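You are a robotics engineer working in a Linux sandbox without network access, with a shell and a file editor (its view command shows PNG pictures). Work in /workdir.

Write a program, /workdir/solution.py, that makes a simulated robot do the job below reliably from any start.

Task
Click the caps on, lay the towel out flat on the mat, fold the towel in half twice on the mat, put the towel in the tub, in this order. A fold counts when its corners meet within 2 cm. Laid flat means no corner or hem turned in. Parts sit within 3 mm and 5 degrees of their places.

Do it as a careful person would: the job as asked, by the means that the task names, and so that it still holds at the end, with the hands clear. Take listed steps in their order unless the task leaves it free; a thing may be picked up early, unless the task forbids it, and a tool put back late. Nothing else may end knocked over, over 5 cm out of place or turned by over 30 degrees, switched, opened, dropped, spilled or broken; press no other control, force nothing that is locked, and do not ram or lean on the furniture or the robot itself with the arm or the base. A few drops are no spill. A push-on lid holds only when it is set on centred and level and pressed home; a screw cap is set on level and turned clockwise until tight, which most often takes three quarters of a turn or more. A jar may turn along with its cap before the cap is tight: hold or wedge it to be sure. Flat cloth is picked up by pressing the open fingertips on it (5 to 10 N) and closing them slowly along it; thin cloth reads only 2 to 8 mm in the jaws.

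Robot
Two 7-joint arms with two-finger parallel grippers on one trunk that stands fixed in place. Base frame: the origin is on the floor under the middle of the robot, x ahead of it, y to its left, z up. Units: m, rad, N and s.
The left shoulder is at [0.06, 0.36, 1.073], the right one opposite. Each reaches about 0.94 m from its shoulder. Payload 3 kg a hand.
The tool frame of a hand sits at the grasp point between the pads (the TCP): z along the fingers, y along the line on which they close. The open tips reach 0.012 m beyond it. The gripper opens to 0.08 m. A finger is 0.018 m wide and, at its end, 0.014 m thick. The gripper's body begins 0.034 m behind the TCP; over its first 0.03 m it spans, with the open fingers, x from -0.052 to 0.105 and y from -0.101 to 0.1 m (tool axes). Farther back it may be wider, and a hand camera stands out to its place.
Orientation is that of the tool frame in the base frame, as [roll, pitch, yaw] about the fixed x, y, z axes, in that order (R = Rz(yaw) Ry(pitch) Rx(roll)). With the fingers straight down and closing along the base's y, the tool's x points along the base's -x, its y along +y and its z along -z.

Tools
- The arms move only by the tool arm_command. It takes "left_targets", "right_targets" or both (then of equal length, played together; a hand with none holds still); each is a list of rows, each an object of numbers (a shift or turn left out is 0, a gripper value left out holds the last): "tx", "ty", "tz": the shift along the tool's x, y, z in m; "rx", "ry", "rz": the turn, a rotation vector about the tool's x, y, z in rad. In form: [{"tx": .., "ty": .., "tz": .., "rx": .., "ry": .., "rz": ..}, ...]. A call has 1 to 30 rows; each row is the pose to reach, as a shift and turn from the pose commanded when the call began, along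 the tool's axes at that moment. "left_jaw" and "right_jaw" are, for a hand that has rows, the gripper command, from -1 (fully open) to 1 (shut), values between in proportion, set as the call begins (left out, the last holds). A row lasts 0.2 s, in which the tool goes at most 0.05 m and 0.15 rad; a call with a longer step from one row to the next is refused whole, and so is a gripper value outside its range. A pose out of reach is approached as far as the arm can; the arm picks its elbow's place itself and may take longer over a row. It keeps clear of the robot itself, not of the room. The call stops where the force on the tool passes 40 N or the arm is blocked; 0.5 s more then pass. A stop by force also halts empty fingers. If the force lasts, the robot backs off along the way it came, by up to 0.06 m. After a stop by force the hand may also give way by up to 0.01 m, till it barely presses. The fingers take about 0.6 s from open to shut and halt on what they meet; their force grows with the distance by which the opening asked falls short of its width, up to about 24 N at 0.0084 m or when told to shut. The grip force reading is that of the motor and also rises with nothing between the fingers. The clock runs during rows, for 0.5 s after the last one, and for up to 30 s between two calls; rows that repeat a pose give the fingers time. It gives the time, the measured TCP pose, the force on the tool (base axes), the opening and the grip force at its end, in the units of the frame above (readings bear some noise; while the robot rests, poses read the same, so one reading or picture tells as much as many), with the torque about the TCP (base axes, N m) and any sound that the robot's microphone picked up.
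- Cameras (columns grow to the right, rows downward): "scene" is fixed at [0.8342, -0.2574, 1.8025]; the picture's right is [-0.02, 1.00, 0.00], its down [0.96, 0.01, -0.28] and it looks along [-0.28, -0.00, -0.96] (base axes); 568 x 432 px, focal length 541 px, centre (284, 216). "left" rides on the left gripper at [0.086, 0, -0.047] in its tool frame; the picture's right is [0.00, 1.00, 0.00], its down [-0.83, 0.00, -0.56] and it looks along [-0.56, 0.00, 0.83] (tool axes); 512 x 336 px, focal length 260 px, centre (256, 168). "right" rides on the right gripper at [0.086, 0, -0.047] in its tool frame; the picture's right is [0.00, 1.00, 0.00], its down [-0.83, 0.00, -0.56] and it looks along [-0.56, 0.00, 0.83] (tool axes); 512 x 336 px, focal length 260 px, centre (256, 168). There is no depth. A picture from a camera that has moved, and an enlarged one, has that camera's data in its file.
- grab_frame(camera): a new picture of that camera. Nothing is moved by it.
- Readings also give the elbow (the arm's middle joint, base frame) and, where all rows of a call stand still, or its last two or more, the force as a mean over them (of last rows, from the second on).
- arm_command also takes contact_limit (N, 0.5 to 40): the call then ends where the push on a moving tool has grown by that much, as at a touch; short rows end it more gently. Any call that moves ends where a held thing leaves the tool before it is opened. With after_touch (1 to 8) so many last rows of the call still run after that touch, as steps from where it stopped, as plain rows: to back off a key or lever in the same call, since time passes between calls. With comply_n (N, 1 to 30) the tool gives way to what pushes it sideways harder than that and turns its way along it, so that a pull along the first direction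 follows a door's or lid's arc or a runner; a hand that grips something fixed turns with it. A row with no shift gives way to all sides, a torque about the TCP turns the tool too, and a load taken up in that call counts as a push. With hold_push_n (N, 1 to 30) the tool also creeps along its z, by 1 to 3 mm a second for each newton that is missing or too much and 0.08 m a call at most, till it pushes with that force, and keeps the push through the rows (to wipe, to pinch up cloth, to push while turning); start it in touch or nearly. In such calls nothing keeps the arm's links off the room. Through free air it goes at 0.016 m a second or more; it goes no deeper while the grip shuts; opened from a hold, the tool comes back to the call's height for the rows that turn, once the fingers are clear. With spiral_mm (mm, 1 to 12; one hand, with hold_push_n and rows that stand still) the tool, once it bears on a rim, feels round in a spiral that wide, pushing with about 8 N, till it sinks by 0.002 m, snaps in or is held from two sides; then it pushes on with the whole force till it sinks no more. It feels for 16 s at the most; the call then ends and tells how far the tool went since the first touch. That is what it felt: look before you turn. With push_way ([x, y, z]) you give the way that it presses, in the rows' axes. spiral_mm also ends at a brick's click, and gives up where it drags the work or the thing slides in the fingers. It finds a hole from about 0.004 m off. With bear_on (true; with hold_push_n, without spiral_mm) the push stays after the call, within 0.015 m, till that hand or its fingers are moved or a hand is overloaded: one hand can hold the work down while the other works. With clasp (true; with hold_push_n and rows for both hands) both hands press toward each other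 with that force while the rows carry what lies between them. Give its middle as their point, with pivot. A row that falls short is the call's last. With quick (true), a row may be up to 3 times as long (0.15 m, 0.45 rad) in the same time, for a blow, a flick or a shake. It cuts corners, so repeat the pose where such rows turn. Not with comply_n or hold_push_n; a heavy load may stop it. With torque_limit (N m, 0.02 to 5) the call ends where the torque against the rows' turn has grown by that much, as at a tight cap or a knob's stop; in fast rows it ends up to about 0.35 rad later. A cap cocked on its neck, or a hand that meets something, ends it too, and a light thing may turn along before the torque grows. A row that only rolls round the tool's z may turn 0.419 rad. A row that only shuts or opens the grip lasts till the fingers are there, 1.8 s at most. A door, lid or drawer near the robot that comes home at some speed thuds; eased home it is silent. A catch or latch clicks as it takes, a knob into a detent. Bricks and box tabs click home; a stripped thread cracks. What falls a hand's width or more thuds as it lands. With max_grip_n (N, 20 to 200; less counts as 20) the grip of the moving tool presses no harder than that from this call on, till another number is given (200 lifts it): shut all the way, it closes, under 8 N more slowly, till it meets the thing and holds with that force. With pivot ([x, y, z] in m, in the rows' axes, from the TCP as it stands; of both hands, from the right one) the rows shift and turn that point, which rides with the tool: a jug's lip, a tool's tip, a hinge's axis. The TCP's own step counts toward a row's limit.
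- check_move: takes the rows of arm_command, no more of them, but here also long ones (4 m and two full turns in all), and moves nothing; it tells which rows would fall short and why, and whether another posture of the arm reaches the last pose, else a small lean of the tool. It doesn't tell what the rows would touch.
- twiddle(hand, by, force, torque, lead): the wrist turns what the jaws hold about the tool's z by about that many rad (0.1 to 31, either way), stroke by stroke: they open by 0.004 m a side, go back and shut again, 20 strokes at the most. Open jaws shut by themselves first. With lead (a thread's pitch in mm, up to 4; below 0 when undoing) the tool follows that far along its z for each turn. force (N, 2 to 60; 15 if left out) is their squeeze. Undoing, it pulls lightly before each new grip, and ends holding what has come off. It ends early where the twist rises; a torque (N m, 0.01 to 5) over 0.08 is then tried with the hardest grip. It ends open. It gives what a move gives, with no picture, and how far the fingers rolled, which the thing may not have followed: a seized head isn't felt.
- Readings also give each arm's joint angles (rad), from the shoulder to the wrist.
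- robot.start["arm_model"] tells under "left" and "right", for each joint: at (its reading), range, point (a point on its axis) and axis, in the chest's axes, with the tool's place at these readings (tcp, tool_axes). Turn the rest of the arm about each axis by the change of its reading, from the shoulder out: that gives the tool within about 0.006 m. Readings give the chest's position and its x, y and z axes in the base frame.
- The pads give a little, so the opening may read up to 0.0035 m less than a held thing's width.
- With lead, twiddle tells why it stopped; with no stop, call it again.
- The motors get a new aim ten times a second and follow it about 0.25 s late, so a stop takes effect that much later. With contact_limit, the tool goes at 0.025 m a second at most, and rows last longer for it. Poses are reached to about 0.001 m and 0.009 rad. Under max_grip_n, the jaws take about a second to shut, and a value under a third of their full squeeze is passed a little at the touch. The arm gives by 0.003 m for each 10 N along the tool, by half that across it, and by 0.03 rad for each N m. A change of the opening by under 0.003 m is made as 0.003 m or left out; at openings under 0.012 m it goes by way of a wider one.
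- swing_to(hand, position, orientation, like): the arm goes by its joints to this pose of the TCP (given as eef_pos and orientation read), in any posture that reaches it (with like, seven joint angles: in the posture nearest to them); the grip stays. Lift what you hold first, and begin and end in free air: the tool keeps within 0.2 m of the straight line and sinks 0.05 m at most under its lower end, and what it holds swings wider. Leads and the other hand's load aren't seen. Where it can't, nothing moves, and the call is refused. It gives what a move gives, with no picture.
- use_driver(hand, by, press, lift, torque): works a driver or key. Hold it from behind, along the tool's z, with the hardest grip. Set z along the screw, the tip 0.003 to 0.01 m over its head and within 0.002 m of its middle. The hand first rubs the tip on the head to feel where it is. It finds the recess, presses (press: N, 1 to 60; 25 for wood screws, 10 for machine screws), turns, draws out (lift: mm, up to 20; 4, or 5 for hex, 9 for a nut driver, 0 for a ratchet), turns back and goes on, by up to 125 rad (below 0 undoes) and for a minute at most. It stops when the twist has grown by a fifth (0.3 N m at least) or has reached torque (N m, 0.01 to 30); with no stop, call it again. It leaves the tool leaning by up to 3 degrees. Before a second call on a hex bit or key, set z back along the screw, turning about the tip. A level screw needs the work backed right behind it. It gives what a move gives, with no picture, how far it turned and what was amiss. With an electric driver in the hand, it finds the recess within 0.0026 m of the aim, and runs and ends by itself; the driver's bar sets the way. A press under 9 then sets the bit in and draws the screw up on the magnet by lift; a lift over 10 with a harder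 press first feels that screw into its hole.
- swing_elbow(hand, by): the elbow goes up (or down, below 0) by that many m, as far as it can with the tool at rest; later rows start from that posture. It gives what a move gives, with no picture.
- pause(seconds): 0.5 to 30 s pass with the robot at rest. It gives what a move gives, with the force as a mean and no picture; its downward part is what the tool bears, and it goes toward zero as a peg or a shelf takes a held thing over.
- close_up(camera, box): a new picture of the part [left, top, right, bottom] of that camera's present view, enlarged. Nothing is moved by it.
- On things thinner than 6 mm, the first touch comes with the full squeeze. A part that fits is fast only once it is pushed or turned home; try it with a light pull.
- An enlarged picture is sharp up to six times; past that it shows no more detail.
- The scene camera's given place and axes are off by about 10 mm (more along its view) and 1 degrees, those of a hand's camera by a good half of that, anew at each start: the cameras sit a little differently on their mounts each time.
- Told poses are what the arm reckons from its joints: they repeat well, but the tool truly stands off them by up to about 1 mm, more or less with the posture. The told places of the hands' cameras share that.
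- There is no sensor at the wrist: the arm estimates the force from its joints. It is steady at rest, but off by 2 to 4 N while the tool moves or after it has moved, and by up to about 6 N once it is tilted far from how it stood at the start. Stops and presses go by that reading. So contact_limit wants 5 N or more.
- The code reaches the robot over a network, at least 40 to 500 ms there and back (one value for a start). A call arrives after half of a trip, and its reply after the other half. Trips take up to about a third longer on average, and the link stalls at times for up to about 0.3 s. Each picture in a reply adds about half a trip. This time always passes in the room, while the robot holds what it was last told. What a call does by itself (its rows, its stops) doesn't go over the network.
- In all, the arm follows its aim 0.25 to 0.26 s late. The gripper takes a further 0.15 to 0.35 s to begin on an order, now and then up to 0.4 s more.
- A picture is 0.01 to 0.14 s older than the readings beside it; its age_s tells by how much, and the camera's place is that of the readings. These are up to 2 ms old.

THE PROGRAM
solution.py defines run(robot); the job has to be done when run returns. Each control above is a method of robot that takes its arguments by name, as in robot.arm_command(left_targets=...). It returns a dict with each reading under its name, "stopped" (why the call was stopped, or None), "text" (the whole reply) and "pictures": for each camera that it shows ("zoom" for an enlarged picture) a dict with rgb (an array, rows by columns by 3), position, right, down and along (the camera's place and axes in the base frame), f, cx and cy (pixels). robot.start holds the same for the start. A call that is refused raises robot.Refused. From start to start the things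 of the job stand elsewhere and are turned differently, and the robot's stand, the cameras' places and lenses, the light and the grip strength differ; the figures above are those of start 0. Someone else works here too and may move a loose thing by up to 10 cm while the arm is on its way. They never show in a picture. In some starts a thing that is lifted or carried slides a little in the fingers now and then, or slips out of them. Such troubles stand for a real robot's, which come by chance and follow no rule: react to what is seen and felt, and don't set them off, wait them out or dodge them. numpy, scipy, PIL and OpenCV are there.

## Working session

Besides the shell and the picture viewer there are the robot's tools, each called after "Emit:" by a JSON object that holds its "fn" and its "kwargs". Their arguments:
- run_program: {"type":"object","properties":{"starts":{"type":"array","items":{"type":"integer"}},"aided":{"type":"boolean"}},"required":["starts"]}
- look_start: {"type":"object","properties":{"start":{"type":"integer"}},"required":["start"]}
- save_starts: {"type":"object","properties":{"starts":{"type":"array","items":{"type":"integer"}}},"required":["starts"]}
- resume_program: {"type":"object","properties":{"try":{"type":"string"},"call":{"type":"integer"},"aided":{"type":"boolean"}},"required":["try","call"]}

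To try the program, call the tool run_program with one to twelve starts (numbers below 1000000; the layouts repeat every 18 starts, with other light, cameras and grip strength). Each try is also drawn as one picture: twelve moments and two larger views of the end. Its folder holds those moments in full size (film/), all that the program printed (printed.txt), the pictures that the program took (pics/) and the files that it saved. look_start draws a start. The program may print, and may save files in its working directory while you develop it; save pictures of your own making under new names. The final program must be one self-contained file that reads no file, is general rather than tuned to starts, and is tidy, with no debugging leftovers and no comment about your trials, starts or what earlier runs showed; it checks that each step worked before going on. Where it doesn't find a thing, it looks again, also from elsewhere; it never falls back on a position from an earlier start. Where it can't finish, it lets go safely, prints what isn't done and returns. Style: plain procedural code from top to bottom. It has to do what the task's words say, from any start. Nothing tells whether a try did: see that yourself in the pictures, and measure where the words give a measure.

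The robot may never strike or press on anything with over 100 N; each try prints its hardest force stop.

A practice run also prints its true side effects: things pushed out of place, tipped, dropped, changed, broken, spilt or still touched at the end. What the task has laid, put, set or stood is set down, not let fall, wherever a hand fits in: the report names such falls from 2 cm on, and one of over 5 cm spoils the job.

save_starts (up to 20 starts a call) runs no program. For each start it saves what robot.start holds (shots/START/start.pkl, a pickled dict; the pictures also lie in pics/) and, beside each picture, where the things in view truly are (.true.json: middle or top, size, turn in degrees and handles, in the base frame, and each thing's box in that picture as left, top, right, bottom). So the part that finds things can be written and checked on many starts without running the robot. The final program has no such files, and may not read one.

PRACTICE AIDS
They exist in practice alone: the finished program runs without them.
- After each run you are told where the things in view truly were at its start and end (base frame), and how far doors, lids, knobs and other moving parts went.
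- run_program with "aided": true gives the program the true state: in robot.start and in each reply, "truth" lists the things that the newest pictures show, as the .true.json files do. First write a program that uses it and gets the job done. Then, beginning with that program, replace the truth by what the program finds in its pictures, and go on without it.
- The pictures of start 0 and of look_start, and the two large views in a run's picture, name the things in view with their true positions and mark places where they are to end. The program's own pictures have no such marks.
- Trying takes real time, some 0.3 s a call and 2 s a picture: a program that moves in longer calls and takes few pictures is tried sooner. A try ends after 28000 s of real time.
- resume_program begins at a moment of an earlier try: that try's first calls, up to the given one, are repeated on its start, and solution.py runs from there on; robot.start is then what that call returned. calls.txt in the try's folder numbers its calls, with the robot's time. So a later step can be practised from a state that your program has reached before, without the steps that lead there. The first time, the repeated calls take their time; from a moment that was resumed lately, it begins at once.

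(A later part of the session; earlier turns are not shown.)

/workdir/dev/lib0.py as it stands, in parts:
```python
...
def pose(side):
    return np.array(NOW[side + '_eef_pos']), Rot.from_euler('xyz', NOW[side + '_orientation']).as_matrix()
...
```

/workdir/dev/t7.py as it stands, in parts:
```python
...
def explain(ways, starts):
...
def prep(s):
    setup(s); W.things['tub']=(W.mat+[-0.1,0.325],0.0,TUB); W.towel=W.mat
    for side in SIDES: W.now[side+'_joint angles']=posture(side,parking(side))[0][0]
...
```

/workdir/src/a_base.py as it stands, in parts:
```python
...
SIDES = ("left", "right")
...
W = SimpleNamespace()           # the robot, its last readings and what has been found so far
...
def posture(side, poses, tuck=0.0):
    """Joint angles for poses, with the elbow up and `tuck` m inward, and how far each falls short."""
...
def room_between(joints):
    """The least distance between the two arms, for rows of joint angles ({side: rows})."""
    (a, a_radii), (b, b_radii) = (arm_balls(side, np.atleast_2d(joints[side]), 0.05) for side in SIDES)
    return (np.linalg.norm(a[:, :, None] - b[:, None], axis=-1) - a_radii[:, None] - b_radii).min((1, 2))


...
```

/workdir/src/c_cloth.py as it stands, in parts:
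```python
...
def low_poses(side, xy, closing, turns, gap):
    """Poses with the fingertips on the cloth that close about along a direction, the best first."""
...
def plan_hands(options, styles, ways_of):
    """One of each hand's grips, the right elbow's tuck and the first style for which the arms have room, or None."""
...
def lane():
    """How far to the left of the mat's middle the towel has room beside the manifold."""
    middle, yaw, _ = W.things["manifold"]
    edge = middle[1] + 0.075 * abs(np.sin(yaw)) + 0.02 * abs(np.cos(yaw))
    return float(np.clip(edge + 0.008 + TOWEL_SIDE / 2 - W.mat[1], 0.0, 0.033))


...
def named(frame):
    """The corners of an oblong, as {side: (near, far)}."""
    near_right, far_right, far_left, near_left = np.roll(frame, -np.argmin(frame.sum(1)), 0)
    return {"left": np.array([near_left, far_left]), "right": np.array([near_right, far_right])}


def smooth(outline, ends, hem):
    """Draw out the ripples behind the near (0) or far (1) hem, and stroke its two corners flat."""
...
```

```bash
cd /workdir; sed -n 1,290p src/c_cloth.py
```

```text
# ---------------------------------------------------------------- seeing the towel and the tub

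CELL = 0.001
TUB_RIM = 0.79
TUB = np.array([[-0.1, 0.1, -0.1, -0.094, TUB_RIM], [-0.1, 0.1, 0.094, 0.1, TUB_RIM],
                [-0.1, -0.094, -0.1, 0.1, TUB_RIM], [0.094, 0.1, -0.1, 0.1, TUB_RIM]])


def red(view):
    """Where a picture shows the red of the towel."""
    r, g, b = channels(view)
    return (r - g > 0.28 * r + 4) & (g - b < 0.3 * (r - b) + 4)


def unhidden(view):
    """The pixels of a picture taken just now that no arm hides."""
    free = np.ones(view.rgb.shape[:2], np.uint8)
    for side in SIDES:
        centres, radii = arm_balls(side, joints_of(side)[None], opening(side))
        own = slice(-6, None) if side == view.camera else slice(None)
        for centre, radius in zip(centres[0, own], radii[own]):
            depth = (centre - view.eye) @ view.axes[:, 2]
            if depth > radius + 0.01:
                size = view.f * (radius * 1.3 + (0.003 if side == view.camera else 0.012)) / depth
                cv2.circle(free, np.int32(project(view, centre)), int(size), 0, -1)
    return free


def bench_map(view, mask, z=MAT_TOP + 0.002):
    """A mask laid onto the bench: 1 where it holds, -1 where it does not, 0 where the bench is not seen."""
    plane = from_above(view, np.float32(mask * 2.0 - 1) * unhidden(view), W.mat + [-0.3, -0.3], (0.62, 0.86), z, CELL)
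    return np.sign(plane)


def towel_in(maps):
    """The towel's outline (anticlockwise) in maps of the bench, and whether all of it was seen."""
    cloth = np.uint8((np.max(maps, 0) > 0) & (np.min(maps, 0) >= 0))
    cloth[515:, :220] = 0       # the filter bell is red as well
    found = contours_of(cv2.morphologyEx(cloth, cv2.MORPH_OPEN, np.ones((3, 3))), 3000)
    if not found:
        return None, False
    unseen = cv2.dilate(np.uint8(~np.any(maps, 0)), np.ones((7, 7)))
    ring = np.vstack([found[0], found[0][:1]])[:, ::-1] * CELL
    way = np.r_[0, np.cumsum(np.linalg.norm(np.diff(ring, axis=0), axis=1))]
    ring = np.stack([np.interp(np.arange(0, way[-1], CELL), way, column) for column in ring.T], 1)
    if cv2.contourArea(np.float32(ring), True) < 0:
        ring = ring[::-1]
    return W.mat + [-0.3, -0.3] + ring, not unseen[found[0][:, 1], found[0][:, 0]].any()


def corners_of(outline):
    """The points of an outline, each with its way inward and how much it is like a flat corner (0 to 1)."""
    count = len(outline)
    ahead, behind = (np.roll(outline, way * 22, 0) - outline for way in (-1, 1))
    angles = np.arctan2(ahead[:, 0] * behind[:, 1] - ahead[:, 1] * behind[:, 0], (ahead * behind).sum(1)) % (2 * np.pi)
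    corners = []
    for i in np.argsort(angles)[:np.sum(angles < 2.72)]:
        if all(abs(wrap(i - corner.index, count)) > 24 for corner in corners):
            (p, a, first), (q, b, second) = (line_through(outline[(i + way * np.arange(8, 45)) % count]) for way in (1, -1))
            blunt = np.hypot((outline[i] - p) @ left_of(a), (outline[i] - q) @ left_of(b))
            flaws = np.array([a @ b / 0.2, max(first, second) / 0.0028, blunt / 0.007])
            square = np.exp(-flaws @ flaws)
            inward = unit(a + b) if square > 0.2 else unit(ahead[i] + behind[i])
            corners.append(SimpleNamespace(index=i, xy=outline[i], inward=inward, angle=angles[i], square=square))
    return corners


def line_through(points):
    """The middle and the direction of a run of points, and how far they stray from that line."""
    middle = points.mean(0)
    along = np.linalg.svd(points - middle, full_matrices=False)[2][0]
    return middle, along * np.sign(along @ (points[-1] - points[0])), abs((points - middle) @ left_of(along)).max()


def frame_of(outline):
    """The four points where the straight sides of a roughly oblong outline would meet, anticlockwise."""
    box = cv2.boxPoints(cv2.minAreaRect(np.float32(outline))).astype(float)
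    box = box[np.argsort([heading(point - box.mean(0)) for point in box])]
    for reach in (0.02, 0.005):
        lines = []
        for a, b in zip(box, np.roll(box, -1, 0)):
            part = (outline - a) @ (b - a) / ((b - a) @ (b - a))
            near = (abs(part - 0.5) < 0.36) & (abs((outline - a) @ left_of(unit(b - a))) < reach)
            lines.append(line_through(outline[near] if near.sum() > 20 else np.array([a, b]))[:2])
        box = np.array([p + a * ((q - p) @ left_of(b)) / (a @ left_of(b)) for (p, a), (q, b) in zip(lines[-1:] + lines, lines)])
    return box


def area_of(outline):
    return cv2.contourArea(np.float32(outline))


def towel_view(side):
    """A new picture of a hand's camera, and its map of the towel."""
    view = look(side)
    W.view = view
    return bench_map(view, red(view))


def see_towel():
    """Look at the towel from two places or more, beginning where it was left; returns its outline."""
    maps = []
    for turn in range(8):
        held = holds_cloth("left")
        side = "left" if W.towel[1] > W.mat[1] + 0.25 and not held else "right"
        aim = np.clip(W.towel + [0.02, 0.08 * (-1) ** turn], W.mat - [0.2, 0.15], W.mat + [0.15, 0.03 if held else 0.36])
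        park(OTHER[side])
        travel(side, looking(side, aim, 0.0, 0.40 + 0.02 * (turn // 2), 0.3), 0.08)
        maps.append(towel_view(side))
        outline, whole = towel_in(maps)
        if outline is None:
            W.towel, maps = W.mat + [(0.1, 0.35), (0.0, 0.0), (-0.1, 0.3)][turn % 3], []
            continue
        W.towel = (outline.min(0) + outline.max(0)) / 2
        if held or len(maps) > (1 if whole else 3):
            return outline
    raise Unfinished("the towel was not found")


def tub_in(view):
    """The tub's middle and turn, from the outline that its rim and its base make in a picture, or None."""
    r, g, b = channels(view)
    for pixels in contours_of((b - r > 0.25 * b + 4) & (b - g > 0.12 * b), 2000):
        levels = np.stack([on_plane(view, pixels[::3], z) for z in (TUB_RIM, TABLE)])

        def misfit(x):
            return abs((levels - x[:2]) @ np.array([toward(x[2]), left_of(toward(x[2]))]).T).max(2).min(0) - 0.1

        middle, _, degrees = cv2.minAreaRect(np.float32(levels[0]))
        fit = least_squares(misfit, [*middle, np.radians(degrees)], loss="cauchy", f_scale=0.003)
        if np.mean(abs(fit.fun) < 0.005) > 0.6:
            return fit.x[:2], wrap(fit.x[2], np.pi / 2)
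    return None


def see_tub():
    """Look for the tub, first from where the left hand parks; returns how far it has moved."""
    for aim in (None, (-0.1, 0.35), (0.1, 0.35), (-0.1, 0.15)):
        if aim:
            travel("left", looking("left", W.mat + aim, -np.pi / 2, 0.45, 0.5))
        else:
            park("left")
        tub = tub_in(look("left"))
        if tub:
            before, W.things["tub"] = W.things.get("tub", tub)[0], (*tub, TUB)
            say('tub', tub[0] - W.mat, tub[1], [np.array(t['centre'][:2]) - W.mat for t in thing('tub') if 'centre' in t])
            park("left")
            return np.linalg.norm(tub[0] - before)
    raise Unfinished("the tub was not found")


# ---------------------------------------------------------------- handling cloth

TOWEL_SIDE = 0.29
TOUCH = MAT_TOP + TIP + 0.0015  # height of the TCP with the fingertips on one layer of cloth
BITE = 0.017                    # how far from a corner's tip the fingers take it


def middle_yaw(side, xy):
    """The turn of the hand at a place that leaves the wrist as far to go either way."""
    return heading(xy - SHOULDER[side][:2]) + 0.78 * INWARD[side]


def in_yaw_range(side, xy, yaw):
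    """The same turn of the hand, as the angle that the wrist can make at a place."""
    return middle_yaw(side, xy) + wrap(yaw - middle_yaw(side, xy))


def holding_pose(side, xy, z, yaw, lean=(0.0, 0.0)):
    """A pose for a hand with cloth in it, turned and leaned as the arm needs to get there."""
    yaw = np.clip(yaw, middle_yaw(side, xy) - 2.45, middle_yaw(side, xy) + 2.45)
    return within_reach(side, pose_at(xy, z, yaw, lean))


def low_poses(side, xy, closing, turns, gap):
    """Poses with the fingertips on the cloth that close about along a direction, the best first."""
    poses, costs = [], []
    for turn, half, lean in itertools.product(turns, (0.5, -0.5), (0.0, 0.2, -0.2, 0.4, -0.4, -0.6, -0.8)):
        yaw = in_yaw_range(side, xy, heading(closing) + turn + half * np.pi)
        poses.append(pose_at(xy - 0.004 * lean * toward(yaw), TOUCH + 0.005 * abs(lean), yaw, lean * toward(yaw)))
        costs.append(0.012 * abs(turn) + 0.005 * abs(lean) + 0.001 * abs(yaw - middle_yaw(side, xy)))
    space = room(side, np.array(poses), gap)
    best = []
    for i in np.argsort(costs - np.minimum(space, 0.006)):
        if space[i] > 0.001 and all(abs(poses[i][3] - pose[3]) > 0.1 for pose in best):
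            best.append(poses[i])
    return best


def grips_at(side, corner, bite=BITE):
    """Ways to pinch a corner, the best first: a sharp one across its tip, any from its tip inward."""
    xy, grips = corner.xy + bite * corner.inward, []
    if corner.angle < 1.95:
        gap = min(0.08, 2 * (bite + 0.009) * np.tan(max(corner.angle, 1.4) / 2) + 0.01)
        grips += [SimpleNamespace(pose=pose, gap=gap, across=True, corner=corner)
                  for pose in low_poses(side, xy, left_of(corner.inward), (0.0, 0.2, -0.2, 0.4, -0.4), gap)]
    if not grips or corner.square < 0.2:
        grips += [SimpleNamespace(pose=pose, gap=2 * bite + 0.012, across=False, corner=corner)
                  for pose in low_poses(side, xy, corner.inward, (0.0, 0.35, -0.35, 0.7, -0.7), 2 * bite + 0.012)]
    return grips


def hem_grips(side, xy, along):
    """Ways to pinch up a ridge across a hem, the best first."""
    return [SimpleNamespace(pose=pose, gap=0.056, corner=None) for pose in low_poses(side, xy, along, (0.0,), 0.056)]


def touch_down(poses, force):
    """Lower the fingertips until they bear on what lies at poses ({side: pose}), and press with about that force."""
    for side, pose in poses.items():
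        for limit in (5, 8):
            move({side: raised(pose, -0.008)}, step=0.003, contact_limit=limit)
            if pose_of(side)[2] < pose[2] + 0.0025:
                break
    move({side: raised(pose_of(side), -0.0003 * force) for side in poses})


def bear_down(poses, depth=0.0015):
    """Lower the fingertips a little below poses ({side: pose}); the arm's give makes the force."""
    move({side: raised(pose, 0.006) for side, pose in poses.items()}, step=0.01)
    move({side: raised(pose, -depth) for side, pose in poses.items()}, step=0.004)


def set_jaws(sides, gap, rows=2, **options):
    """Bring the fingers to an opening; a stop by force halts them, so they are told again."""
    for _ in range(3):
        if not stand(sides, rows, gap, **options)["stopped"]:
            break


def pinch_ridges(grips):
    """With the hands above their grips ({side: grip}), pinch up the flat cloth; tells whether all of them hold it."""
    for depth in (0.0015, 0.003, 0.0045):
        empty = {side: grip for side, grip in grips.items() if not holds_cloth(side)}
        if empty:
            move({side: raised(grip.pose, 0.02) for side, grip in empty.items()}, gaps={side: grip.gap for side, grip in empty.items()}, rest=2)
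            bear_down({side: grip.pose for side, grip in empty.items()}, depth)
            set_jaws(empty, 0.0, max_grip_n=20)
            for side in empty: show('ridge %.1f' % (1000 * depth), side)
    return all(map(holds_cloth, grips))


def pinch(side, grip, tuck=0.0):
    """Press the open fingertips down at a corner or a hem and close them; tells whether they hold cloth."""
    corner = grip.corner
    travel(side, grip.pose, grip.gap, 0.86, tuck, 0.05)
    if corner is None:
        return pinch_ridges({side: grip})
    for deeper in (0.0, 0.004, 0.008):
        outline, _ = towel_in([towel_view(side)])
        if outline is None or np.linalg.norm(outline - corner.xy, axis=1).min() > 0.03:
            return False
        shifts = [seen.xy - corner.xy for seen in corners_of(outline) if seen.inward @ corner.inward > 0.7]
        shift = min([shift for shift in shifts if np.linalg.norm(shift) < 0.025] or [np.zeros(2)], key=np.linalg.norm)
        aims = grip.pose + np.outer([1.0, 0.6, 0.3, 0.0], [*(shift + deeper * corner.inward), 0, 0, 0, 0])
        aim = aims[np.argmax(room(side, aims, grip.gap, tuck=tuck) > -0.002)]
        move({side: raised(aim, 0.012)}, gaps={side: grip.gap + 2.5 * deeper})
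        if grip.across and deeper < 0.008:
            touch_down({side: aim}, 0)
            set_jaws([side], 0.0, 3, max_grip_n=20)
        else:
            touch_down({side: aim}, 6)
            stand([side], 3, 0.0, hold_push_n=7, push_way=(-measured(side)[1][2]).tolist(), max_grip_n=20)
        show('pinch %s %s %d lean%.1f' % ('X' if grip.across else 'R', (shift * 1000).round(), deeper * 1000, np.linalg.norm(aim[4:])), side)
        if opening(side) > 0.004:
            stand([side], 3, 0.0)
        if holds_cloth(side):
            grip.pose = aim
            move({side: raised(aim, 0.006)})
            return True
        move({side: raised(grip.pose, 0.05)}, gaps={side: grip.gap})
    return False


def let_go(*sides):
    set_jaws(sides, 0.04)
    move({side: raised(pose_of(side), 0.04) for side in sides}, step=0.03)


def plan_hands(options, styles, ways_of):
    """One of each hand's grips, the right elbow's tuck and the first style for which the arms have room, or None."""
    choices, resting = [], {side: joints_of(side) for side in SIDES}
    ranks = sorted(itertools.product(*(range(len(grips)) for grips in options.values())), key=sum)
    for choice, tuck in itertools.product(ranks, (0.0, 0.12)):
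        grips = {side: options[side][i] for side, i in zip(options, choice)}
        starts = {side: posture(side, grip.pose, tuck * (side == "right"))[0][0] for side, grip in grips.items()}
        if room_between({**resting, **starts})[0] > 0.015:
            choices.append((grips, tuck, starts))
```

```bash
cd /workdir; sed -n 290,560p src/c_cloth.py; cat dev/dev.py dev/zm.py dev/mk.sh dev/t7.py dev/t11.py
```

```text
            choices.append((grips, tuck, starts))
        if len(choices) == 8:
            break
    for style, (grips, tuck, starts) in itertools.product(styles, choices):
        if way_room(ways_of(grips, style), starts) > 0.001:
            return grips, tuck, style
    return None


def go_above(poses, gap, tuck):
    """Take the hands to just above their poses ({side: pose}), the left one first."""
    park("right" if "left" in poses else "left")
    for side, pose in sorted(poses.items()):
        travel(side, pose, gap, 0.85, tuck * (side == "right"), 0.035)


def stroke(paths, across):
    """Draw the shut fingertips along paths ({side: rows of x, y and the height over one layer}); tells whether they could."""
    def ways_of(grips, _=None):
        return {side: np.c_[paths[side] - [*paths[side][-1][:2], 0], np.zeros((len(paths[side]), 3))] + grip.pose
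                for side, grip in grips.items()}

    options = {side: [SimpleNamespace(pose=pose) for pose in low_poses(side, path[-1][:2], across[side], (0.0, 0.4, -0.4, 0.8, -0.8), 0.0)]
               for side, path in paths.items()}
    plan = plan_hands(options, [None], ways_of)
    if plan is None:
        say('NO STROKE', [len(o) for o in options.values()])
        return False
    ways = ways_of(plan[0])
    go_above({side: way[0] for side, way in ways.items()}, 0.0, plan[1])
    bear_down({side: way[0] for side, way in ways.items()}, 0.0)
    move({side: way[1:] for side, way in ways.items()}, step=0.006)
    move({side: raised(way[-1], 0.05) for side, way in ways.items()}, gaps=dict.fromkeys(ways, 0.02))
    return True


def carry(ways, **options):
    """Move hands that hold the towel; if that fails, put down what they still hold. Tells whether it worked."""
    stopped = move(ways, **options)
    if not stopped and all(map(holds_cloth, ways)):
        return True
    say('CARRY FAILED', stopped)
    for z in (None, 0.79):
        move({side: within_reach(side, pose_at(W.mat + [-0.05, 0.03 - 0.11 * INWARD[side]], z or max(pose_of(side)[2], 0.86),
                                               pose_of(side)[3])) for side in ways})
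    let_go(*ways)
    return False


def laying(first, last, length):
    """Points (xy, z, part of the way) on which a hand draws cloth that hangs by a length out on the bench."""
    return [(first + gone * (last - first), TOUCH + 0.008 + left * length, 1 - left)
            for gone, left in ((0.0, 1.0), (0.38, 0.7), (0.64, 0.35), (0.88, 0.05), (1.0, 0.0))]


# ---------------------------------------------------------------- spreading the towel

def lane():
    """How far to the left of the mat's middle the towel has room beside the manifold."""
    middle, yaw, _ = W.things["manifold"]
    edge = middle[1] + 0.075 * abs(np.sin(yaw)) + 0.02 * abs(np.cos(yaw))
    return float(np.clip(edge + 0.008 + TOWEL_SIDE / 2 - W.mat[1], 0.0, 0.033))


def one_hand_way(side, grip, first, last):
    """From a grip up till the towel hangs over `first` (to the fifth pose), and down onto the bench toward `last`."""
    pose, turn = grip.pose, wrap(heading(last - first) - heading(-grip.corner.inward))
    yaw = in_yaw_range(side, last, pose[3] + turn)
    steps = [(pose[:2] + 0.03 * unit(W.towel - pose[:2]), 0.82, pose[3]), (W.towel, 1.0, (pose[3] + yaw) / 2),
             (W.towel, 1.16, yaw), (first, 1.16, yaw)] + [(xy, z, yaw) for xy, z, _ in laying(first, last, 0.38)]
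    return [pose] + [holding_pose(side, *step) for step in steps]


def hang_by_one(corners):
    """Hang the towel from the first corner that can be had and draw it out; the left hand keeps its hold."""
    lines = W.mat + [((-0.14, -0.09), (0.12, 0.27)), ((-0.12, -0.02), (0.13, 0.33)), ((-0.02, -0.03), (0.12, 0.38)),
                     ((0.12, 0.28), (-0.14, -0.07))]
    for corner, side in itertools.product(corners, SIDES):
        park(OTHER[side])
        grips = sorted(grips_at(side, corner)[:6], key=lambda grip: np.cos(grip.pose[3] - heading(corner.inward)) < 0)
        for line, grip in itertools.product(lines, grips):
            way = one_hand_way(side, grip, *line)
            if way_room({side: way}, {side: posture(side, grip.pose)[0][0]}) > 0.001:
                snap('one', W.view, None, [corner.xy])
                if pinch(side, grip) and carry({side: way[1:5]}, rest=3) and carry({side: way[5:]}, step=0.035):
                    W.towel = line.mean(0)
                    if side == "right" or line[1, 1] < line[0, 1]:
                        let_go(side)
                return
    raise Unfinished("no part of the towel is within reach")


def two_hand_ways(grips, style, span=None):
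    """From two grips up till the towel hangs between the hands (to the fifth pose), and down onto the mat."""
    left, right = (grips[side].pose[:2] for side in SIDES)
    angle, middle, ways = wrap(heading(left - right) - np.pi / 2), (left + right) / 2, {}
    first, last = (W.mat + [x, style.y] for x in style.x)
    top, span = TOUCH + style.length + 0.04, span or np.linalg.norm(left - right) + style.slack
    for side, grip in grips.items():
        out, squared = -INWARD[side], grip.pose[3] - angle
        hanging = squared + wrap(np.pi / 2 - squared, np.pi)
        steps = [(middle, 0.81, 0.0, 0), *((middle + part * (W.mat + [0.0, style.y] - middle), z, part, 1)
                                           for part, z in ((0.33, 0.95), (0.67, top), (1.0, top + 0.01)))]
        steps = [(xy + out * (np.linalg.norm(left - right) / 2 - style.slack) * toward(np.pi / 2 + angle * (1 - part)), z,
                  grip.pose[3] + part * (hanging - grip.pose[3]), (0, -out * style.lean * leaning))
                 for xy, z, part, leaning in steps]
        steps += [(xy + [0, out * span / 2], z, hanging + part * style.back * (squared - hanging),
                   (0, -out * style.lean * (1 - part)))
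                  for xy, z, part in [(first, top, 0.0)] + laying(first, last, style.length)]
        ways[side] = [grip.pose] + [holding_pose(side, *step) for step in steps]
    return ways


def doubling_styles():
    """Ways to draw the towel onto the mat when it hangs doubled."""
    return [SimpleNamespace(x=x, y=y, lean=lean, back=0, length=0.2, slack=0.0)
            for x, y in (((-0.1, 0.14), 0.08), ((-0.12, 0.11), 0.07), ((-0.12, 0.12), 0.1), ((-0.12, 0.11), 0.05))
            for lean in (0.0, 0.45)]


def hem_styles(trails_near):
    """Ways to draw the towel onto the mat when it hangs by a hem; with the same face up, the tips lie as they did."""
    away, back = [(-0.2, 0.12), (-0.17, 0.125)], [(0.19, -0.13), (0.16, -0.15), (0.13, -0.165)]
    return [SimpleNamespace(x=x, y=lane(), lean=lean, back=1 if (x in away) == trails_near else -1, length=0.265, slack=0.01)
            for x in (away + back if trails_near else back + away) for lean in (0.0, 0.45)]


def apart(poses):
    return np.linalg.norm(poses["left"][:3] - poses["right"][:3])


def stretch():
    """Draw the hands apart until the hem between them is taut."""
    for limit in (5, 6, 7):
        here = {side: pose_of(side) for side in SIDES}
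        if apart(here) < 0.273:
            more = (0.3 - apart(here)) * unit(here["left"][:2] - here["right"][:2])
            move({side: here[side] - [*(INWARD[side] * more / 2), 0, 0, 0, 0] for side in SIDES}, step=0.004, contact_limit=limit)


def hem_pairs(outline, corners):
    """Pairs of corners (for the left and the right hand) at the ends of a hem, the best first."""
    pairs = []
    for a, b in itertools.product([held_corner(outline)] if holds_cloth("left") else corners, corners):
        span, angle = np.linalg.norm(a.xy - b.xy), abs(wrap(heading(a.xy - b.xy) - np.pi / 2))
        off = (outline - b.xy) @ left_of(unit(a.xy - b.xy))
        bulge, blunt = min(off.max(), -off.min()), max(a.angle, 1.7) + max(b.angle, 1.7) - 3.4
        if 0.24 < span < 0.315 and bulge < 0.03 and blunt < 0.9 and angle < 2.0:
            merit = a.square + b.square - 12 * abs(span - 0.285) - 30 * bulge - blunt - 0.4 * angle
            pairs.append(SimpleNamespace(left=a, right=b, merit=merit, trails_near=off.mean() > 0))
    return sorted(pairs, key=lambda pair: -pair.merit)


def held_corner(outline):
    held = pose_of("left")[:2]
    inward = unit(outline.mean(0) - held)
    return SimpleNamespace(xy=held - BITE * inward, inward=inward, angle=1.0, square=0.5)


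def beside_corner(outline, corner):
    """Grips for the right hand on the hems beside a corner: hung from there, the two layers do not end alike."""
    grips = []
    for way in (1, -1):
        middle, along, stray = line_through(outline[(corner.index + way * np.arange(10, 100)) % len(outline)])
        if stray < 0.005:
            grips += hem_grips("right", middle + 0.02 * along + 0.02 * way * left_of(along), along)
    return grips


def hang_by_two(options, styles, taut):
    """Hang the towel from one of each hand's grips and draw it down onto the mat; tells whether the hands could try."""
    if holds_cloth("left"):
        options["left"] = [SimpleNamespace(pose=pose_of("left"))]
    plan = plan_hands(options, styles, two_hand_ways)
    say('pair', [len(o) for o in options.values()], plan and ([g.pose[3] for g in plan[0].values()], plan[1:]))
    if plan is None:
        return False
    grips, tuck, style = plan
    snap('two', W.view, None, [g.pose[:2] for g in grips.values()])
    park("right")
    if not ((holds_cloth("left") or pinch("left", grips["left"])) and pinch("right", grips["right"], tuck)):
        return True
    W.towel = W.mat + [0.0, style.y]
    if not carry({side: way[1:5] for side, way in two_hand_ways(grips, style).items()}):
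        return True
    if taut:
        stretch()
    span, options = apart({side: pose_of(side) for side in SIDES}) - W.ease, []
    say('hang %.3f' % span)
    for style in [style] + styles:
        ways = {side: [pose_of(side)] + way[5:] for side, way in two_hand_ways(grips, style, span).items()}
        options.append((min(way_room(ways, {side: joints_of(side) for side in SIDES}), 0.001), ways))
        if options[-1][0] == 0.001:
            break
    space, ways = max(options, key=lambda option: option[0])
    if space < 0.001 or len(options) > 1: say('lay', space, style)
    if carry({side: way[1] for side, way in ways.items()}, rest=3) and carry({side: way[2:] for side, way in ways.items()}, step=0.03):
        let_go(*(SIDES if taut else ["right"]))
    return True


def hang_by_hem(pair):
    options = {"left": [] if holds_cloth("left") else grips_at("left", pair.left), "right": grips_at("right", pair.right)}
    return hang_by_two(options, hem_styles(pair.trails_near), True)


def named(frame):
    """The corners of an oblong, as {side: (near, far)}."""
    near_right, far_right, far_left, near_left = np.roll(frame, -np.argmin(frame.sum(1)), 0)
    return {"left": np.array([near_left, far_left]), "right": np.array([near_right, far_right])}


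def smooth(outline, ends, hem):
    """Draw out the ripples behind the near (0) or far (1) hem, and stroke its two corners flat."""
    paths, across = {}, {}
    for side in SIDES:
        corner = ends[side][hem]
        edges = corner - np.array([ends[side][1 - hem], ends[OTHER[side]][hem]])
        lengths = np.linalg.norm(edges, axis=1)
        ways, short = edges / lengths[:, None], np.maximum(TOWEL_SIDE - lengths, 0) * [1.0, 0.5]
        pull, outward = (short + 0.004 * (short > 0.003)) @ ways, unit(ways.sum(0))
        start = corner - 0.045 * outward
        paths[side] = np.array([[*start, -0.001], [*(start + pull), -0.001], [*(start + pull + 0.004 * outward), W.hover],
                                [*(corner + pull + 0.01 * outward), W.hover]])
        across[side] = left_of(outward)
    return stroke(paths, across)


def spread_towel():
    """Lay the towel out flat on the mat; returns its corners."""
    last, strokes = None, []
    for _ in range(W.rounds):
        outline = see_towel()
        corners, cover, ends = corners_of(outline), area_of(outline) / TOWEL_SIDE ** 2, named(frame_of(outline))
        frame = np.stack([ends[side] for side in SIDES])
        hems, sides = (np.linalg.norm(np.diff(frame, axis=axis), axis=-1).ravel() for axis in (0, 1))
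        off, lacking = abs(np.r_[hems, sides] - TOWEL_SIDE).max(), np.linalg.norm(outline - frame[:, :, None], axis=-1).min(-1)
        say('SEEN %.3f' % cover, hems.round(3), sides.round(3), lacking.ravel().round(3), brief(corners)); own()
        if cover > 0.88 and off < 0.035 and lacking.max() < 0.022 and abs(frame - W.mat).max() < 0.19:
            snap('flat', W.view, outline, frame.reshape(-1, 2))
            if cover > 0.975 and off < 0.008 and lacking.max() < 0.007:
                return ends
            hem = int(np.argmax(lacking.max(0) - hems - 0.006 * np.bincount(np.array(strokes, int), minlength=2)))
            if len(strokes) < 4 and smooth(outline, ends, hem):
                strokes.append(hem); say('smoothed', hem)
                continue
        strokes = []
        tail = max(corners, key=lambda corner: np.linalg.norm(corner.xy - pose_of("left")[:2]))
        kite = np.linalg.norm(tail.xy - pose_of("left")[:2]) > 0.35 and tail.square > 0.1
        if (last == "aslant" or cover > 0.62) and any(map(hang_by_hem, hem_pairs(outline, corners)[:3])):
            last = last if holds_cloth("left") else "hem"
        elif not holds_cloth("left"):
            start = W.mat + [0.12, 0.3] if last in ("one", "tips") else W.towel
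            hang_by_one(sorted(corners, key=lambda corner: 0.2 * abs(corner.angle - 1.57) - corner.square - 4 * np.linalg.norm(corner.xy - start)))
            last = "one"
        elif kite and hang_by_two({"right": beside_corner(outline, tail)}, doubling_styles(), False):
            last = "aslant"
        else:
            snap('letgo', W.view, outline)
            if last == "one" and hang_by_two({"right": grips_at("right", tail)}, doubling_styles(), False):
                last = "tips"
            let_go("left")
    outline = see_towel(); snap('last', W.view, outline); own('last')
    raise Unfinished("the towel does not lie flat")

# ---------------------------------------------------------------- development only
import time, json, pickle, os
np.set_printoptions(precision=4, suppress=True, linewidth=200)
class Log:
    def __init__(self, robot):
        self.r = robot; self.start = robot.start; self.Refused = robot.Refused; self.n = 0
        self.put('start', {}, robot.start)
    def put(self, name, kw, r):
        with open('log.jsonl', 'a') as f:
            f.write(json.dumps({'n': self.n, 'call': name, 'kw': kw, 'r': {k: v for k, v in r.items() if k not in ('pictures', 'text')}}, default=lambda o: np.asarray(o).tolist()) + '\n')
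        if name == 'swing_to' and abs(np.array(r[kw['hand'] + '_joint angles']) - kw['like']).max() > 0.1: say('POSTURE', np.round(kw['like'], 2), np.round(r[kw['hand'] + '_joint angles'], 2))
        odd = [f'{k}: {v}' for k, v in r.items() if 'reach' in k or 'short' in k]
        if name != 'check_move' and ((r.get('stopped') and 'contact_limit' not in kw) or odd): say('ODD', (r.get('stopped') or '')[11:75], str(odd)[:90] if odd else '')
    def __getattr__(self, name):
        def f(**kw):
            r = getattr(self.r, name)(**kw); self.n += 1; self.put(name, kw, r); return r
        return f
def tidy(x):
    if isinstance(x, SimpleNamespace): return '<' + ' '.join(f'{k}={tidy(v)}' for k, v in vars(x).items()) + '>'
    if isinstance(x, (tuple, list)): return '(' + ','.join(str(tidy(v)) for v in x) + ')'
    if isinstance(x, (bool, np.bool_)): return 'TF'[not x]
    if isinstance(x, (float, np.floating)): return '%.4g' % x
    if isinstance(x, np.ndarray): return np.round(x, 3)
    return x
def guarded(job):
    import traceback
    try: job()
    except Unfinished as e: say('UNFINISHED', e)
    except Exception: say('CRASH', traceback.format_exc()[-900:])
    keep()
def say(*a):
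    with open('notes.txt', 'a') as f:
        print('[%d %.0fs]' % (getattr(getattr(W, 'robot', None), 'n', 0), getattr(W, 'now', {}).get('t', 0)), *[tidy(x) for x in a], file=f)
def thing(name):
    return [t for t in W.now.get('truth', []) if t['name'] == name]
def show(tag, side):
    say(tag, side[0], 'z%.1f' % ((pose_of(side)[2] - 0.752) * 1000), 'F%.1f' % W.now[side + '_contact_force'][2], 'gap%.1f' % (1000 * opening(side)), 'STOP' if W.now.get('stopped') else '')
def own(tag=''):
    t = thing('towel')
    say('true', tag, ' '.join('(%d,%d,%d)' % tuple(c) for c in np.round((np.array(t[0]['own_corners']) - [*W.mat, TABLE]) * 1000)) + ' open %s' % t[0]['lies_open'] if t else None)
def which():
    L = {0: 0.663, 1: 0.4811, 2: 0.4093, 3: 0.4069, 4: 0.5888, 5: 0.5664, 6: 0.5196, 7: 0.4851, 8: 0.4822, 9: 0.4817, 10: 0.5131, 11: 0.4842, 12: 0.6504, 13: 0.6041, 14: 0.4091, 15: 0.5896, 16: 0.6065, 17: 0.6792}
    return min(L, key=lambda s: abs(L[s] - W.robot.start['left_eef_pos'][0]))
def keep():
    pickle.dump({k: v for k, v in vars(W).items() if k not in ('robot', 'now', 'view')}, open('state.pkl', 'wb'))
def quick_begin(robot, s=None):
    begin(Log(robot))
    s = which() if s is None else s
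    f = f'/workdir/cache/{s}.pkl'
    if os.path.exists(f): vars(W).update(pickle.load(open(f, 'rb')))
    else:
        find_mat(); keep(); say('calibrated')
def last():
    return {k: v for k, v in W.last.items() if k != 'pictures'}
NPIC = [0]
def snap(tag, view, outline=None, marks=()):
    "top view with marks; x runs up, y runs left as the robot sees it"
    im = from_above(view, view.rgb, W.mat + [-0.3, -0.3], (0.56, 0.86), MAT_TOP + 0.002, CELL).copy()
    px = lambda p: tuple(int(v) for v in ((np.asarray(p)[:2] - W.mat + 0.3) / CELL)[::-1])
    if outline is not None:
        for p in outline[::4]: cv2.circle(im, px(p), 0, (255, 255, 255), -1)
    for p in marks: cv2.circle(im, px(p), 4, (255, 255, 0), 1)
    im = im[::-1, ::-1].copy()
    t = thing('towel')
    for k, c in enumerate(t[0]['own_corners'] if t else []):
        q = np.array(px(c)); q = (im.shape[1] - 1 - int(q[0]), im.shape[0] - 1 - int(q[1]))
        cv2.circle(im, q, 2, (0, 255, 255), -1); cv2.putText(im, '%d:%d' % (k, round((c[2] - MAT_TOP) * 1000)), (q[0] + 4, q[1] - 4), 0, 0.45, (0, 255, 255), 1)
    NPIC[0] += 1
    cv2.imwrite('s%02d_%s.jpg' % (NPIC[0], tag), im[..., ::-1])
def brief(corners):
    return ' '.join('(%d,%d:%d)' % (*((c.xy - W.mat) * 1000), c.square * 100) for c in corners)
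def resume_begin(robot, run):
    s = int(run.split('start')[1]) % 18
    log = Log(robot); now = dict(robot.start)
    first = json.loads(open(f'/workdir/runs/{run}/log.jsonl').readline())['r']
    log.start = pickle.load(open(f'/workdir/shots/{s}/start.pkl', 'rb'))
    begin(log); W.now.update({k: v for k, v in now.items()})
    vars(W).update(pickle.load(open(f'/workdir/runs/{run}/state.pkl', 'rb')))
def peek(tag, side, xy, half=0.05, z=0.745):
    "enlarged picture round a point"
    v = close_look(side, [[xy[0] + a, xy[1] + b, z] for a in (-half, half) for b in (-half, half)], 2)
    NPIC[0] += 1
    cv2.imwrite('s%02d_%s.jpg' % (NPIC[0], tag), v.rgb[..., ::-1])
    return v
def true_corners():
    return np.array(thing('towel')[0]['own_corners'])
def variant():
    for k in range(20):
        try: os.mkdir(f'/workdir/dev/lock{k}'); return k
        except FileExistsError: pass
def replay(run, numbers):
    L = [json.loads(l) for l in open(f'/workdir/runs/{run}/log.jsonl')]
    for n in numbers:
        if L[n]['call'] not in ('grab_frame', 'close_up'): call(L[n]['call'], **L[n]['kw'])
def true_things():
    T = [t for c in ('scene', 'left', 'right') for t in json.load(open(f'/workdir/shots/{which()}/pics/000_{c}.true.json'))['things']]
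    m = [t for t in T if t['name'] == 'glue manifold'][0]
    W.things['manifold'] = (np.array(m['centre'][:2]), np.radians(m['yaw']), MANIFOLD)
    W.things['tub'] = (W.mat + [-0.1, 0.325], 0.0, TUB)
def tcorner(k):
    C = true_corners()[:, :2]
    return C[k], unit(C[k - 2] - C[k])
def tstate(tag, k):
    if not thing('towel'): return say(tag, 'unseen')
    C = true_corners()
    say(tag, 'k%d' % k, 'sides %d %d diag %d z %d' % tuple(1000 * v for v in (*(np.linalg.norm(C[k, :2] - C[(k + j) % 4, :2]) for j in (1, 3, 2)), C[k, 2] - MAT_TOP)), ((C[k, :2] - W.mat) * 1000).round())
def meet(tag):
    if not thing('towel'): return say(tag, 'unseen')
    C = true_corners(); own(tag)
    say('   dist', [int(1000 * np.linalg.norm(C[i] - C[j])) for i, j in itertools.combinations(range(4), 2)])
def side_view(tag, side, xy, yaw=0.0, d=0.25, half=0.12):
    travel(side, looking(side, xy, yaw, d, 0.7), 0.08); peek(tag, side, xy, half)
#!/bin/bash
cd /workdir; rm -rf dev/lock*; cat src/[a-y]_*.py dev/dev.py "$@" > solution.py; python3 -m py_compile solution.py; date
exec(open('/workdir/dev/t1.py').read().split("if __name__")[0])
NAMES=['wall','counter','cthings','press','leaflet','bell','fbase','stem','news','burnt','ret','tray']
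def worst(side, joints, gap):
    centres, radii = arm_balls(side, joints, gap)
    out=[]
    for b,n in zip(BENCH,NAMES):
        g=np.array([box_gap(centres[:,k:k+1]-[*W.mat,0], radii[k:k+1], b[None]) for k in range(len(radii))])
        k,r=np.unravel_index(g.argmin(),g.shape); out.append((round(g.min(),3),n,int(k),int(r)))
    g=((centres[...,2]-radii)[:,:-6]-TABLE+0.004).T; k,r=np.unravel_index(g.argmin(),g.shape); out.append((round(g.min(),3),'table',int(k),int(r)))
    for n,(middle,yaw,boxes) in W.things.items():
        turn = Rotation.from_rotvec([0, 0, yaw]).as_matrix()
        c=(centres - [*middle, 0]) @ turn
        g=np.array([box_gap(c[:,k:k+1], radii[k:k+1], boxes) for k in range(len(radii))])
        k,r=np.unravel_index(g.argmin(),g.shape); out.append((round(g.min(),3),n,int(k),int(r)))
    return [(float(a),b,c,d) for a,b,c,d in sorted(out)[:3] if a<0.01]
def explain(ways, starts):
    paths={}
    for side, way in ways.items():
        path = [starts[side][None]]; misses=[]
        for start, end in zip(way, way[1:]):
            leg, miss = followed(side, path[-1][-1], start, end); misses.append(round(miss,3))
            path.append(leg[np.linspace(0, len(leg) - 1, 7, dtype=int)[1:]])
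        paths[side] = np.vstack(path)
        print('   ',side, misses if max(misses)>0.002 else '', worst(side, paths[side], 0.03))
    if len(paths)==2:
        r=room_between(paths); print('    between',r.min().round(3),r.argmin())
def prep(s):
    setup(s); W.things['tub']=(W.mat+[-0.1,0.325],0.0,TUB); W.towel=W.mat
    for side in SIDES: W.now[side+'_joint angles']=posture(side,parking(side))[0][0]
C=lambda x,y,a: SimpleNamespace(xy=W.mat+[x,y],inward=toward(a),square=1)
if __name__=='__main__':
  for s in (1,4,0):
    prep(s)
    for name,a,b,hem in (('kite',C(0.12,0.39,-1.8),C(0.15,0.09,2.3),False),('near',C(-0.14,0.15,-0.78),C(-0.14,-0.135,0.78),True),('far',C(0.14,0.15,-2.36),C(0.14,-0.135,2.36),True)):
        print(s,name)
        for side,c in zip(SIDES,(a,b)):
            for half in (0.5,-0.5):
                xy=c.xy+0.016*c.inward
                yaw=in_yaw_range(side,xy,heading(c.inward)+half*np.pi)
                p=pose_at(xy,TOUCH,yaw); q,m=posture(side,p)
                print('  ',side,round(yaw,2),m.round(3),q[0].round(2),worst(side,q,0.045))
exec(open('/workdir/dev/t7.py').read().split("C=lambda")[0])
import sys, json
def at_call(run, s, n):
    prep(s)
    for l in open(f'/workdir/runs/{run}_start{s}/log.jsonl'):
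        d=json.loads(l); W.now.update(d['r'])
        if d['n']==n: break
C=lambda x,y,a,ang: SimpleNamespace(xy=W.mat+[x,y],inward=toward(a),square=float(ang>1.5),angle=ang)
if __name__=='__main__':
  W.away=1; W.back=-1
  for s,n,c in ((6,20,(-0.113,0.01)),(8,20,(-0.118,0.032)),(13,20,(-0.081,0.0)),(11,20,(-0.08,0.002))):
    at_call('045',s,n)
    L=SimpleNamespace(pose=pose_of('left')); print(s,'left',L.pose.round(2),joints_of('left').round(2),posture('left',L.pose)[0].round(2))
    for g in grips_at('right',C(*c,0.95,1.57))[:3]:
        grips={'left':L,'right':g}; st={k:posture(k,grips[k].pose)[0][0] for k in SIDES}
        print('  right',g.pose.round(2),room_between(st))
        explain(two_hand_ways(grips,0.385,SimpleNamespace(x=(-0.12,0.11),y=0.06,lean=0.0,back=0,length=0.2,slack=0.0)),st)
```

```bash
cd /workdir; cat > dev/t15.py <<'E'
exec(open('/workdir/dev/t11.py').read().split("if __name__")[0])
W.beyond=0.005; W.tilt=0.3; W.bias=0.006; W.hover=0.001
for s in map(int,sys.argv[1:]):
    prep(s)
    ends=named(W.mat+[0,lane()]+0.145*np.array([(-1,-1),(1,-1),(1,1),(-1,1)]))
    def stroke(paths,across):
        def ways_of(grips, _=None):
            return {side: np.c_[paths[side] - [*paths[side][-1][:2], 0], np.zeros((len(paths[side]), 3))] + grip.pose for side, grip in grips.items()}
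        options = {side: [SimpleNamespace(pose=pose) for pose in low_poses(side, path[-1][:2], across[side], (0.0, 0.4, -0.4, 0.8, -0.8), 0.0)] for side, path in paths.items()}
        plan=plan_hands(options,[None],ways_of)
        print(s,hem,'OK' if plan else 'None',{k:[(round(g.pose[3],2),round(np.linalg.norm(g.pose[4:]),1)) for g in o] for k,o in options.items()})
        if not plan and all(options.values()):
            for i,j in ((0,0),(1,1),(2,2)):
                try: grips={'left':options['left'][i],'right':options['right'][j]}
                except IndexError: continue
                st={k:posture(k,grips[k].pose)[0][0] for k in SIDES}; print('  rb',room_between(st).round(3))
                explain(ways_of(grips),st)
    for hem in (0,1): smooth(None,ends,hem)
E
python3 dev/t15.py 0 1 2 4 8 2>&1 | sed 's/np.float64//g'
```

```text
0 0 None {'left': [((-0.79), (0.4)), ((-3.93), (0.4)), ((-1.19), (0.2)), ((-4.33), (0.0)), ((-1.59), (0.2))], 'right': [((0.79), (0.0)), ((-2.36), (0.2)), ((0.39), (0.0)), ((1.19), (0.0)), ((-1.96), (0.0)), ((3.53), (0.2)), ((-0.01), (0.0)), ((1.59), (0.0)), ((-1.56), (0.0)), ((3.13), (0.0))]}
  rb [0.043]
    left  [(0.007, 'tub', 50, 0)]
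    right  []
    between -0.023 7
  rb [0.045]
    left  [(0.007, 'tub', 8, 0)]
    right  [(0.009, 'manifold', 28, 18)]
    between -0.026 7
  rb [0.073]
    left  []
    right  []
    between 0.0 7
0 1 OK {'left': [((-3.16), (0.6))], 'right': [((-0.79), (0.2)), ((2.36), (0.2)), ((-0.39), (0.0)), ((2.76), (0.4)), ((0.01), (0.0)), ((3.16), (0.4))]}
1 0 OK {'left': [((-0.79), (0.4)), ((-3.93), (0.4)), ((-1.19), (0.2)), ((-4.33), (0.0)), ((-1.59), (0.2))], 'right': [((0.79), (0.0)), ((3.93), (0.2)), ((1.19), (0.0)), ((0.39), (0.0)), ((3.53), (0.0)), ((-1.96), (0.4)), ((1.59), (0.0)), ((-0.01), (0.0)), ((3.13), (0.0)), ((-1.56), (0.0))]}
1 1 None {'left': [((-2.36), (0.6)), ((0.79), (0.4)), ((0.39), (0.0)), ((-2.76), (0.2)), ((-0.01), (0.0)), ((-3.16), (0.2)), ((-1.96), (0.8)), ((-1.56), (0.4)), ((1.59), (0.4))], 'right': [((-0.39), (0.0)), ((2.76), (0.4)), ((0.01), (0.0)), ((3.16), (0.4))]}
  rb [0.01]
    left  [(0.009, 'news', 50, 0)]
    right  [(-0.006, 'manifold', 30, 7)]
    between -0.061 7
  rb [0.079]
    left  [(0.005, 'news', 8, 0)]
    right  [(-0.012, 'manifold', 28, 14)]
    between 0.002 7
  rb [0.086]
    left  []
    right  []
    between 0.024 7
2 0 None {'left': [((-1.19), (0.4)), ((-1.59), (0.0)), ((-4.33), (0.4))], 'right': [((0.39), (0.0)), ((3.53), (0.0)), ((-0.01), (0.0)), ((1.19), (0.4)), ((1.59), (0.4)), ((3.13), (0.2))]}
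  rb [0.074]
    left  [(0.006, 'tub', 50, 0)]
    right  [(-0.004, 'manifold', 10, 1)]
    between 0.001 7
  rb [0.134]
    left  [(-0.002, 'tub', 56, 6)]
    right  [(-0.004, 'manifold', 48, 1)]
    between 0.061 6
  rb [0.074]
    left  [(0.006, 'tub', 8, 0)]
    right  [(-0.005, 'manifold', 12, 7)]
    between 0.001 7
2 1 None {'left': [((-2.36), (0.0)), ((0.79), (0.0)), ((-2.76), (0.0)), ((0.39), (0.0)), ((-1.96), (0.2)), ((-0.01), (0.0)), ((-1.56), (0.4)), ((1.19), (0.6)), ((-3.16), (0.2)), ((1.59), (0.4))], 'right': [((-0.79), (0.0)), ((2.36), (0.4)), ((-0.39), (0.0)), ((1.96), (0.2)), ((2.76), (0.4)), ((-1.19), (0.2)), ((0.01), (0.0)), ((3.16), (0.4))]}
  rb [0.086]
    left  [(0.001, 'news', 50, 16), (0.007, 'burnt', 50, 0)]
    right  [(0.009, 'fbase', 28, 0)]
    between 0.025 7
  rb [0.09]
    left  [(0.001, 'news', 8, 16), (0.008, 'burnt', 8, 0)]
    right  []
    between 0.024 7
  rb [0.086]
    left  []
    right  []
    between 0.024 7
4 0 None {'left': [((-0.79), (0.4)), ((-3.93), (0.4)), ((-1.19), (0.2)), ((-4.33), (0.0)), ((-1.59), (0.2)), ((-4.73), (0.2))], 'right': [((0.79), (0.0)), ((-2.36), (0.0)), ((0.39), (0.0)), ((1.19), (0.0)), ((-1.96), (0.0)), ((-2.76), (0.2)), ((-0.01), (0.0)), ((1.59), (0.0)), ((-1.56), (0.0)), ((3.13), (0.2))]}
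  rb [0.035]
    left [0.008, 0.005, 0.065] [(-0.027, 'table', 52, 18), (-0.01, 'counter', 6, 18), (-0.0, 'tub', 50, 18)]
    right  []
    between -0.022 1
  rb [0.035]
    left [0.008, 0.005, 0.065] [(-0.055, 'table', 56, 18), (-0.01, 'counter', 6, 18), (-0.0, 'tub', 8, 18)]
    right  []
    between -0.023 7
  rb [0.035]
    left  []
    right  []
    between -0.027 7
4 1 OK {'left': [((-3.16), (0.6))], 'right': [((-0.79), (0.2)), ((2.36), (0.2)), ((-0.39), (0.0)), ((2.76), (0.4)), ((0.01), (0.0)), ((3.16), (0.6))]}
8 0 None {'left': [((-0.79), (0.4)), ((-3.93), (0.4)), ((-1.19), (0.2)), ((-4.33), (0.0)), ((-1.59), (0.2)), ((-4.73), (0.2))], 'right': [((0.79), (0.8)), ((1.19), (0.0)), ((-1.96), (0.0)), ((-2.36), (0.4)), ((-0.01), (0.0)), ((1.59), (0.0)), ((-1.56), (0.0)), ((3.13), (0.0))]}
  rb [-0.005]
    left  [(0.007, 'tub', 50, 0)]
    right  []
    between -0.066 6
  rb [0.044]
    left  [(0.007, 'tub', 8, 0)]
    right  []
    between -0.026 7
  rb [0.056]
    left  []
    right  []
    between 0.0 6
8 1 OK {'left': [((-2.36), (0.6)), ((0.79), (0.4)), ((0.39), (0.0)), ((-2.76), (0.2)), ((-0.01), (0.0)), ((-3.16), (0.2)), ((-1.56), (0.4)), ((1.59), (0.4))], 'right': [((-0.79), (0.2)), ((2.36), (0.2)), ((-0.39), (0.0)), ((2.76), (0.4)), ((0.01), (0.0)), ((3.16), (0.4))]}
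```

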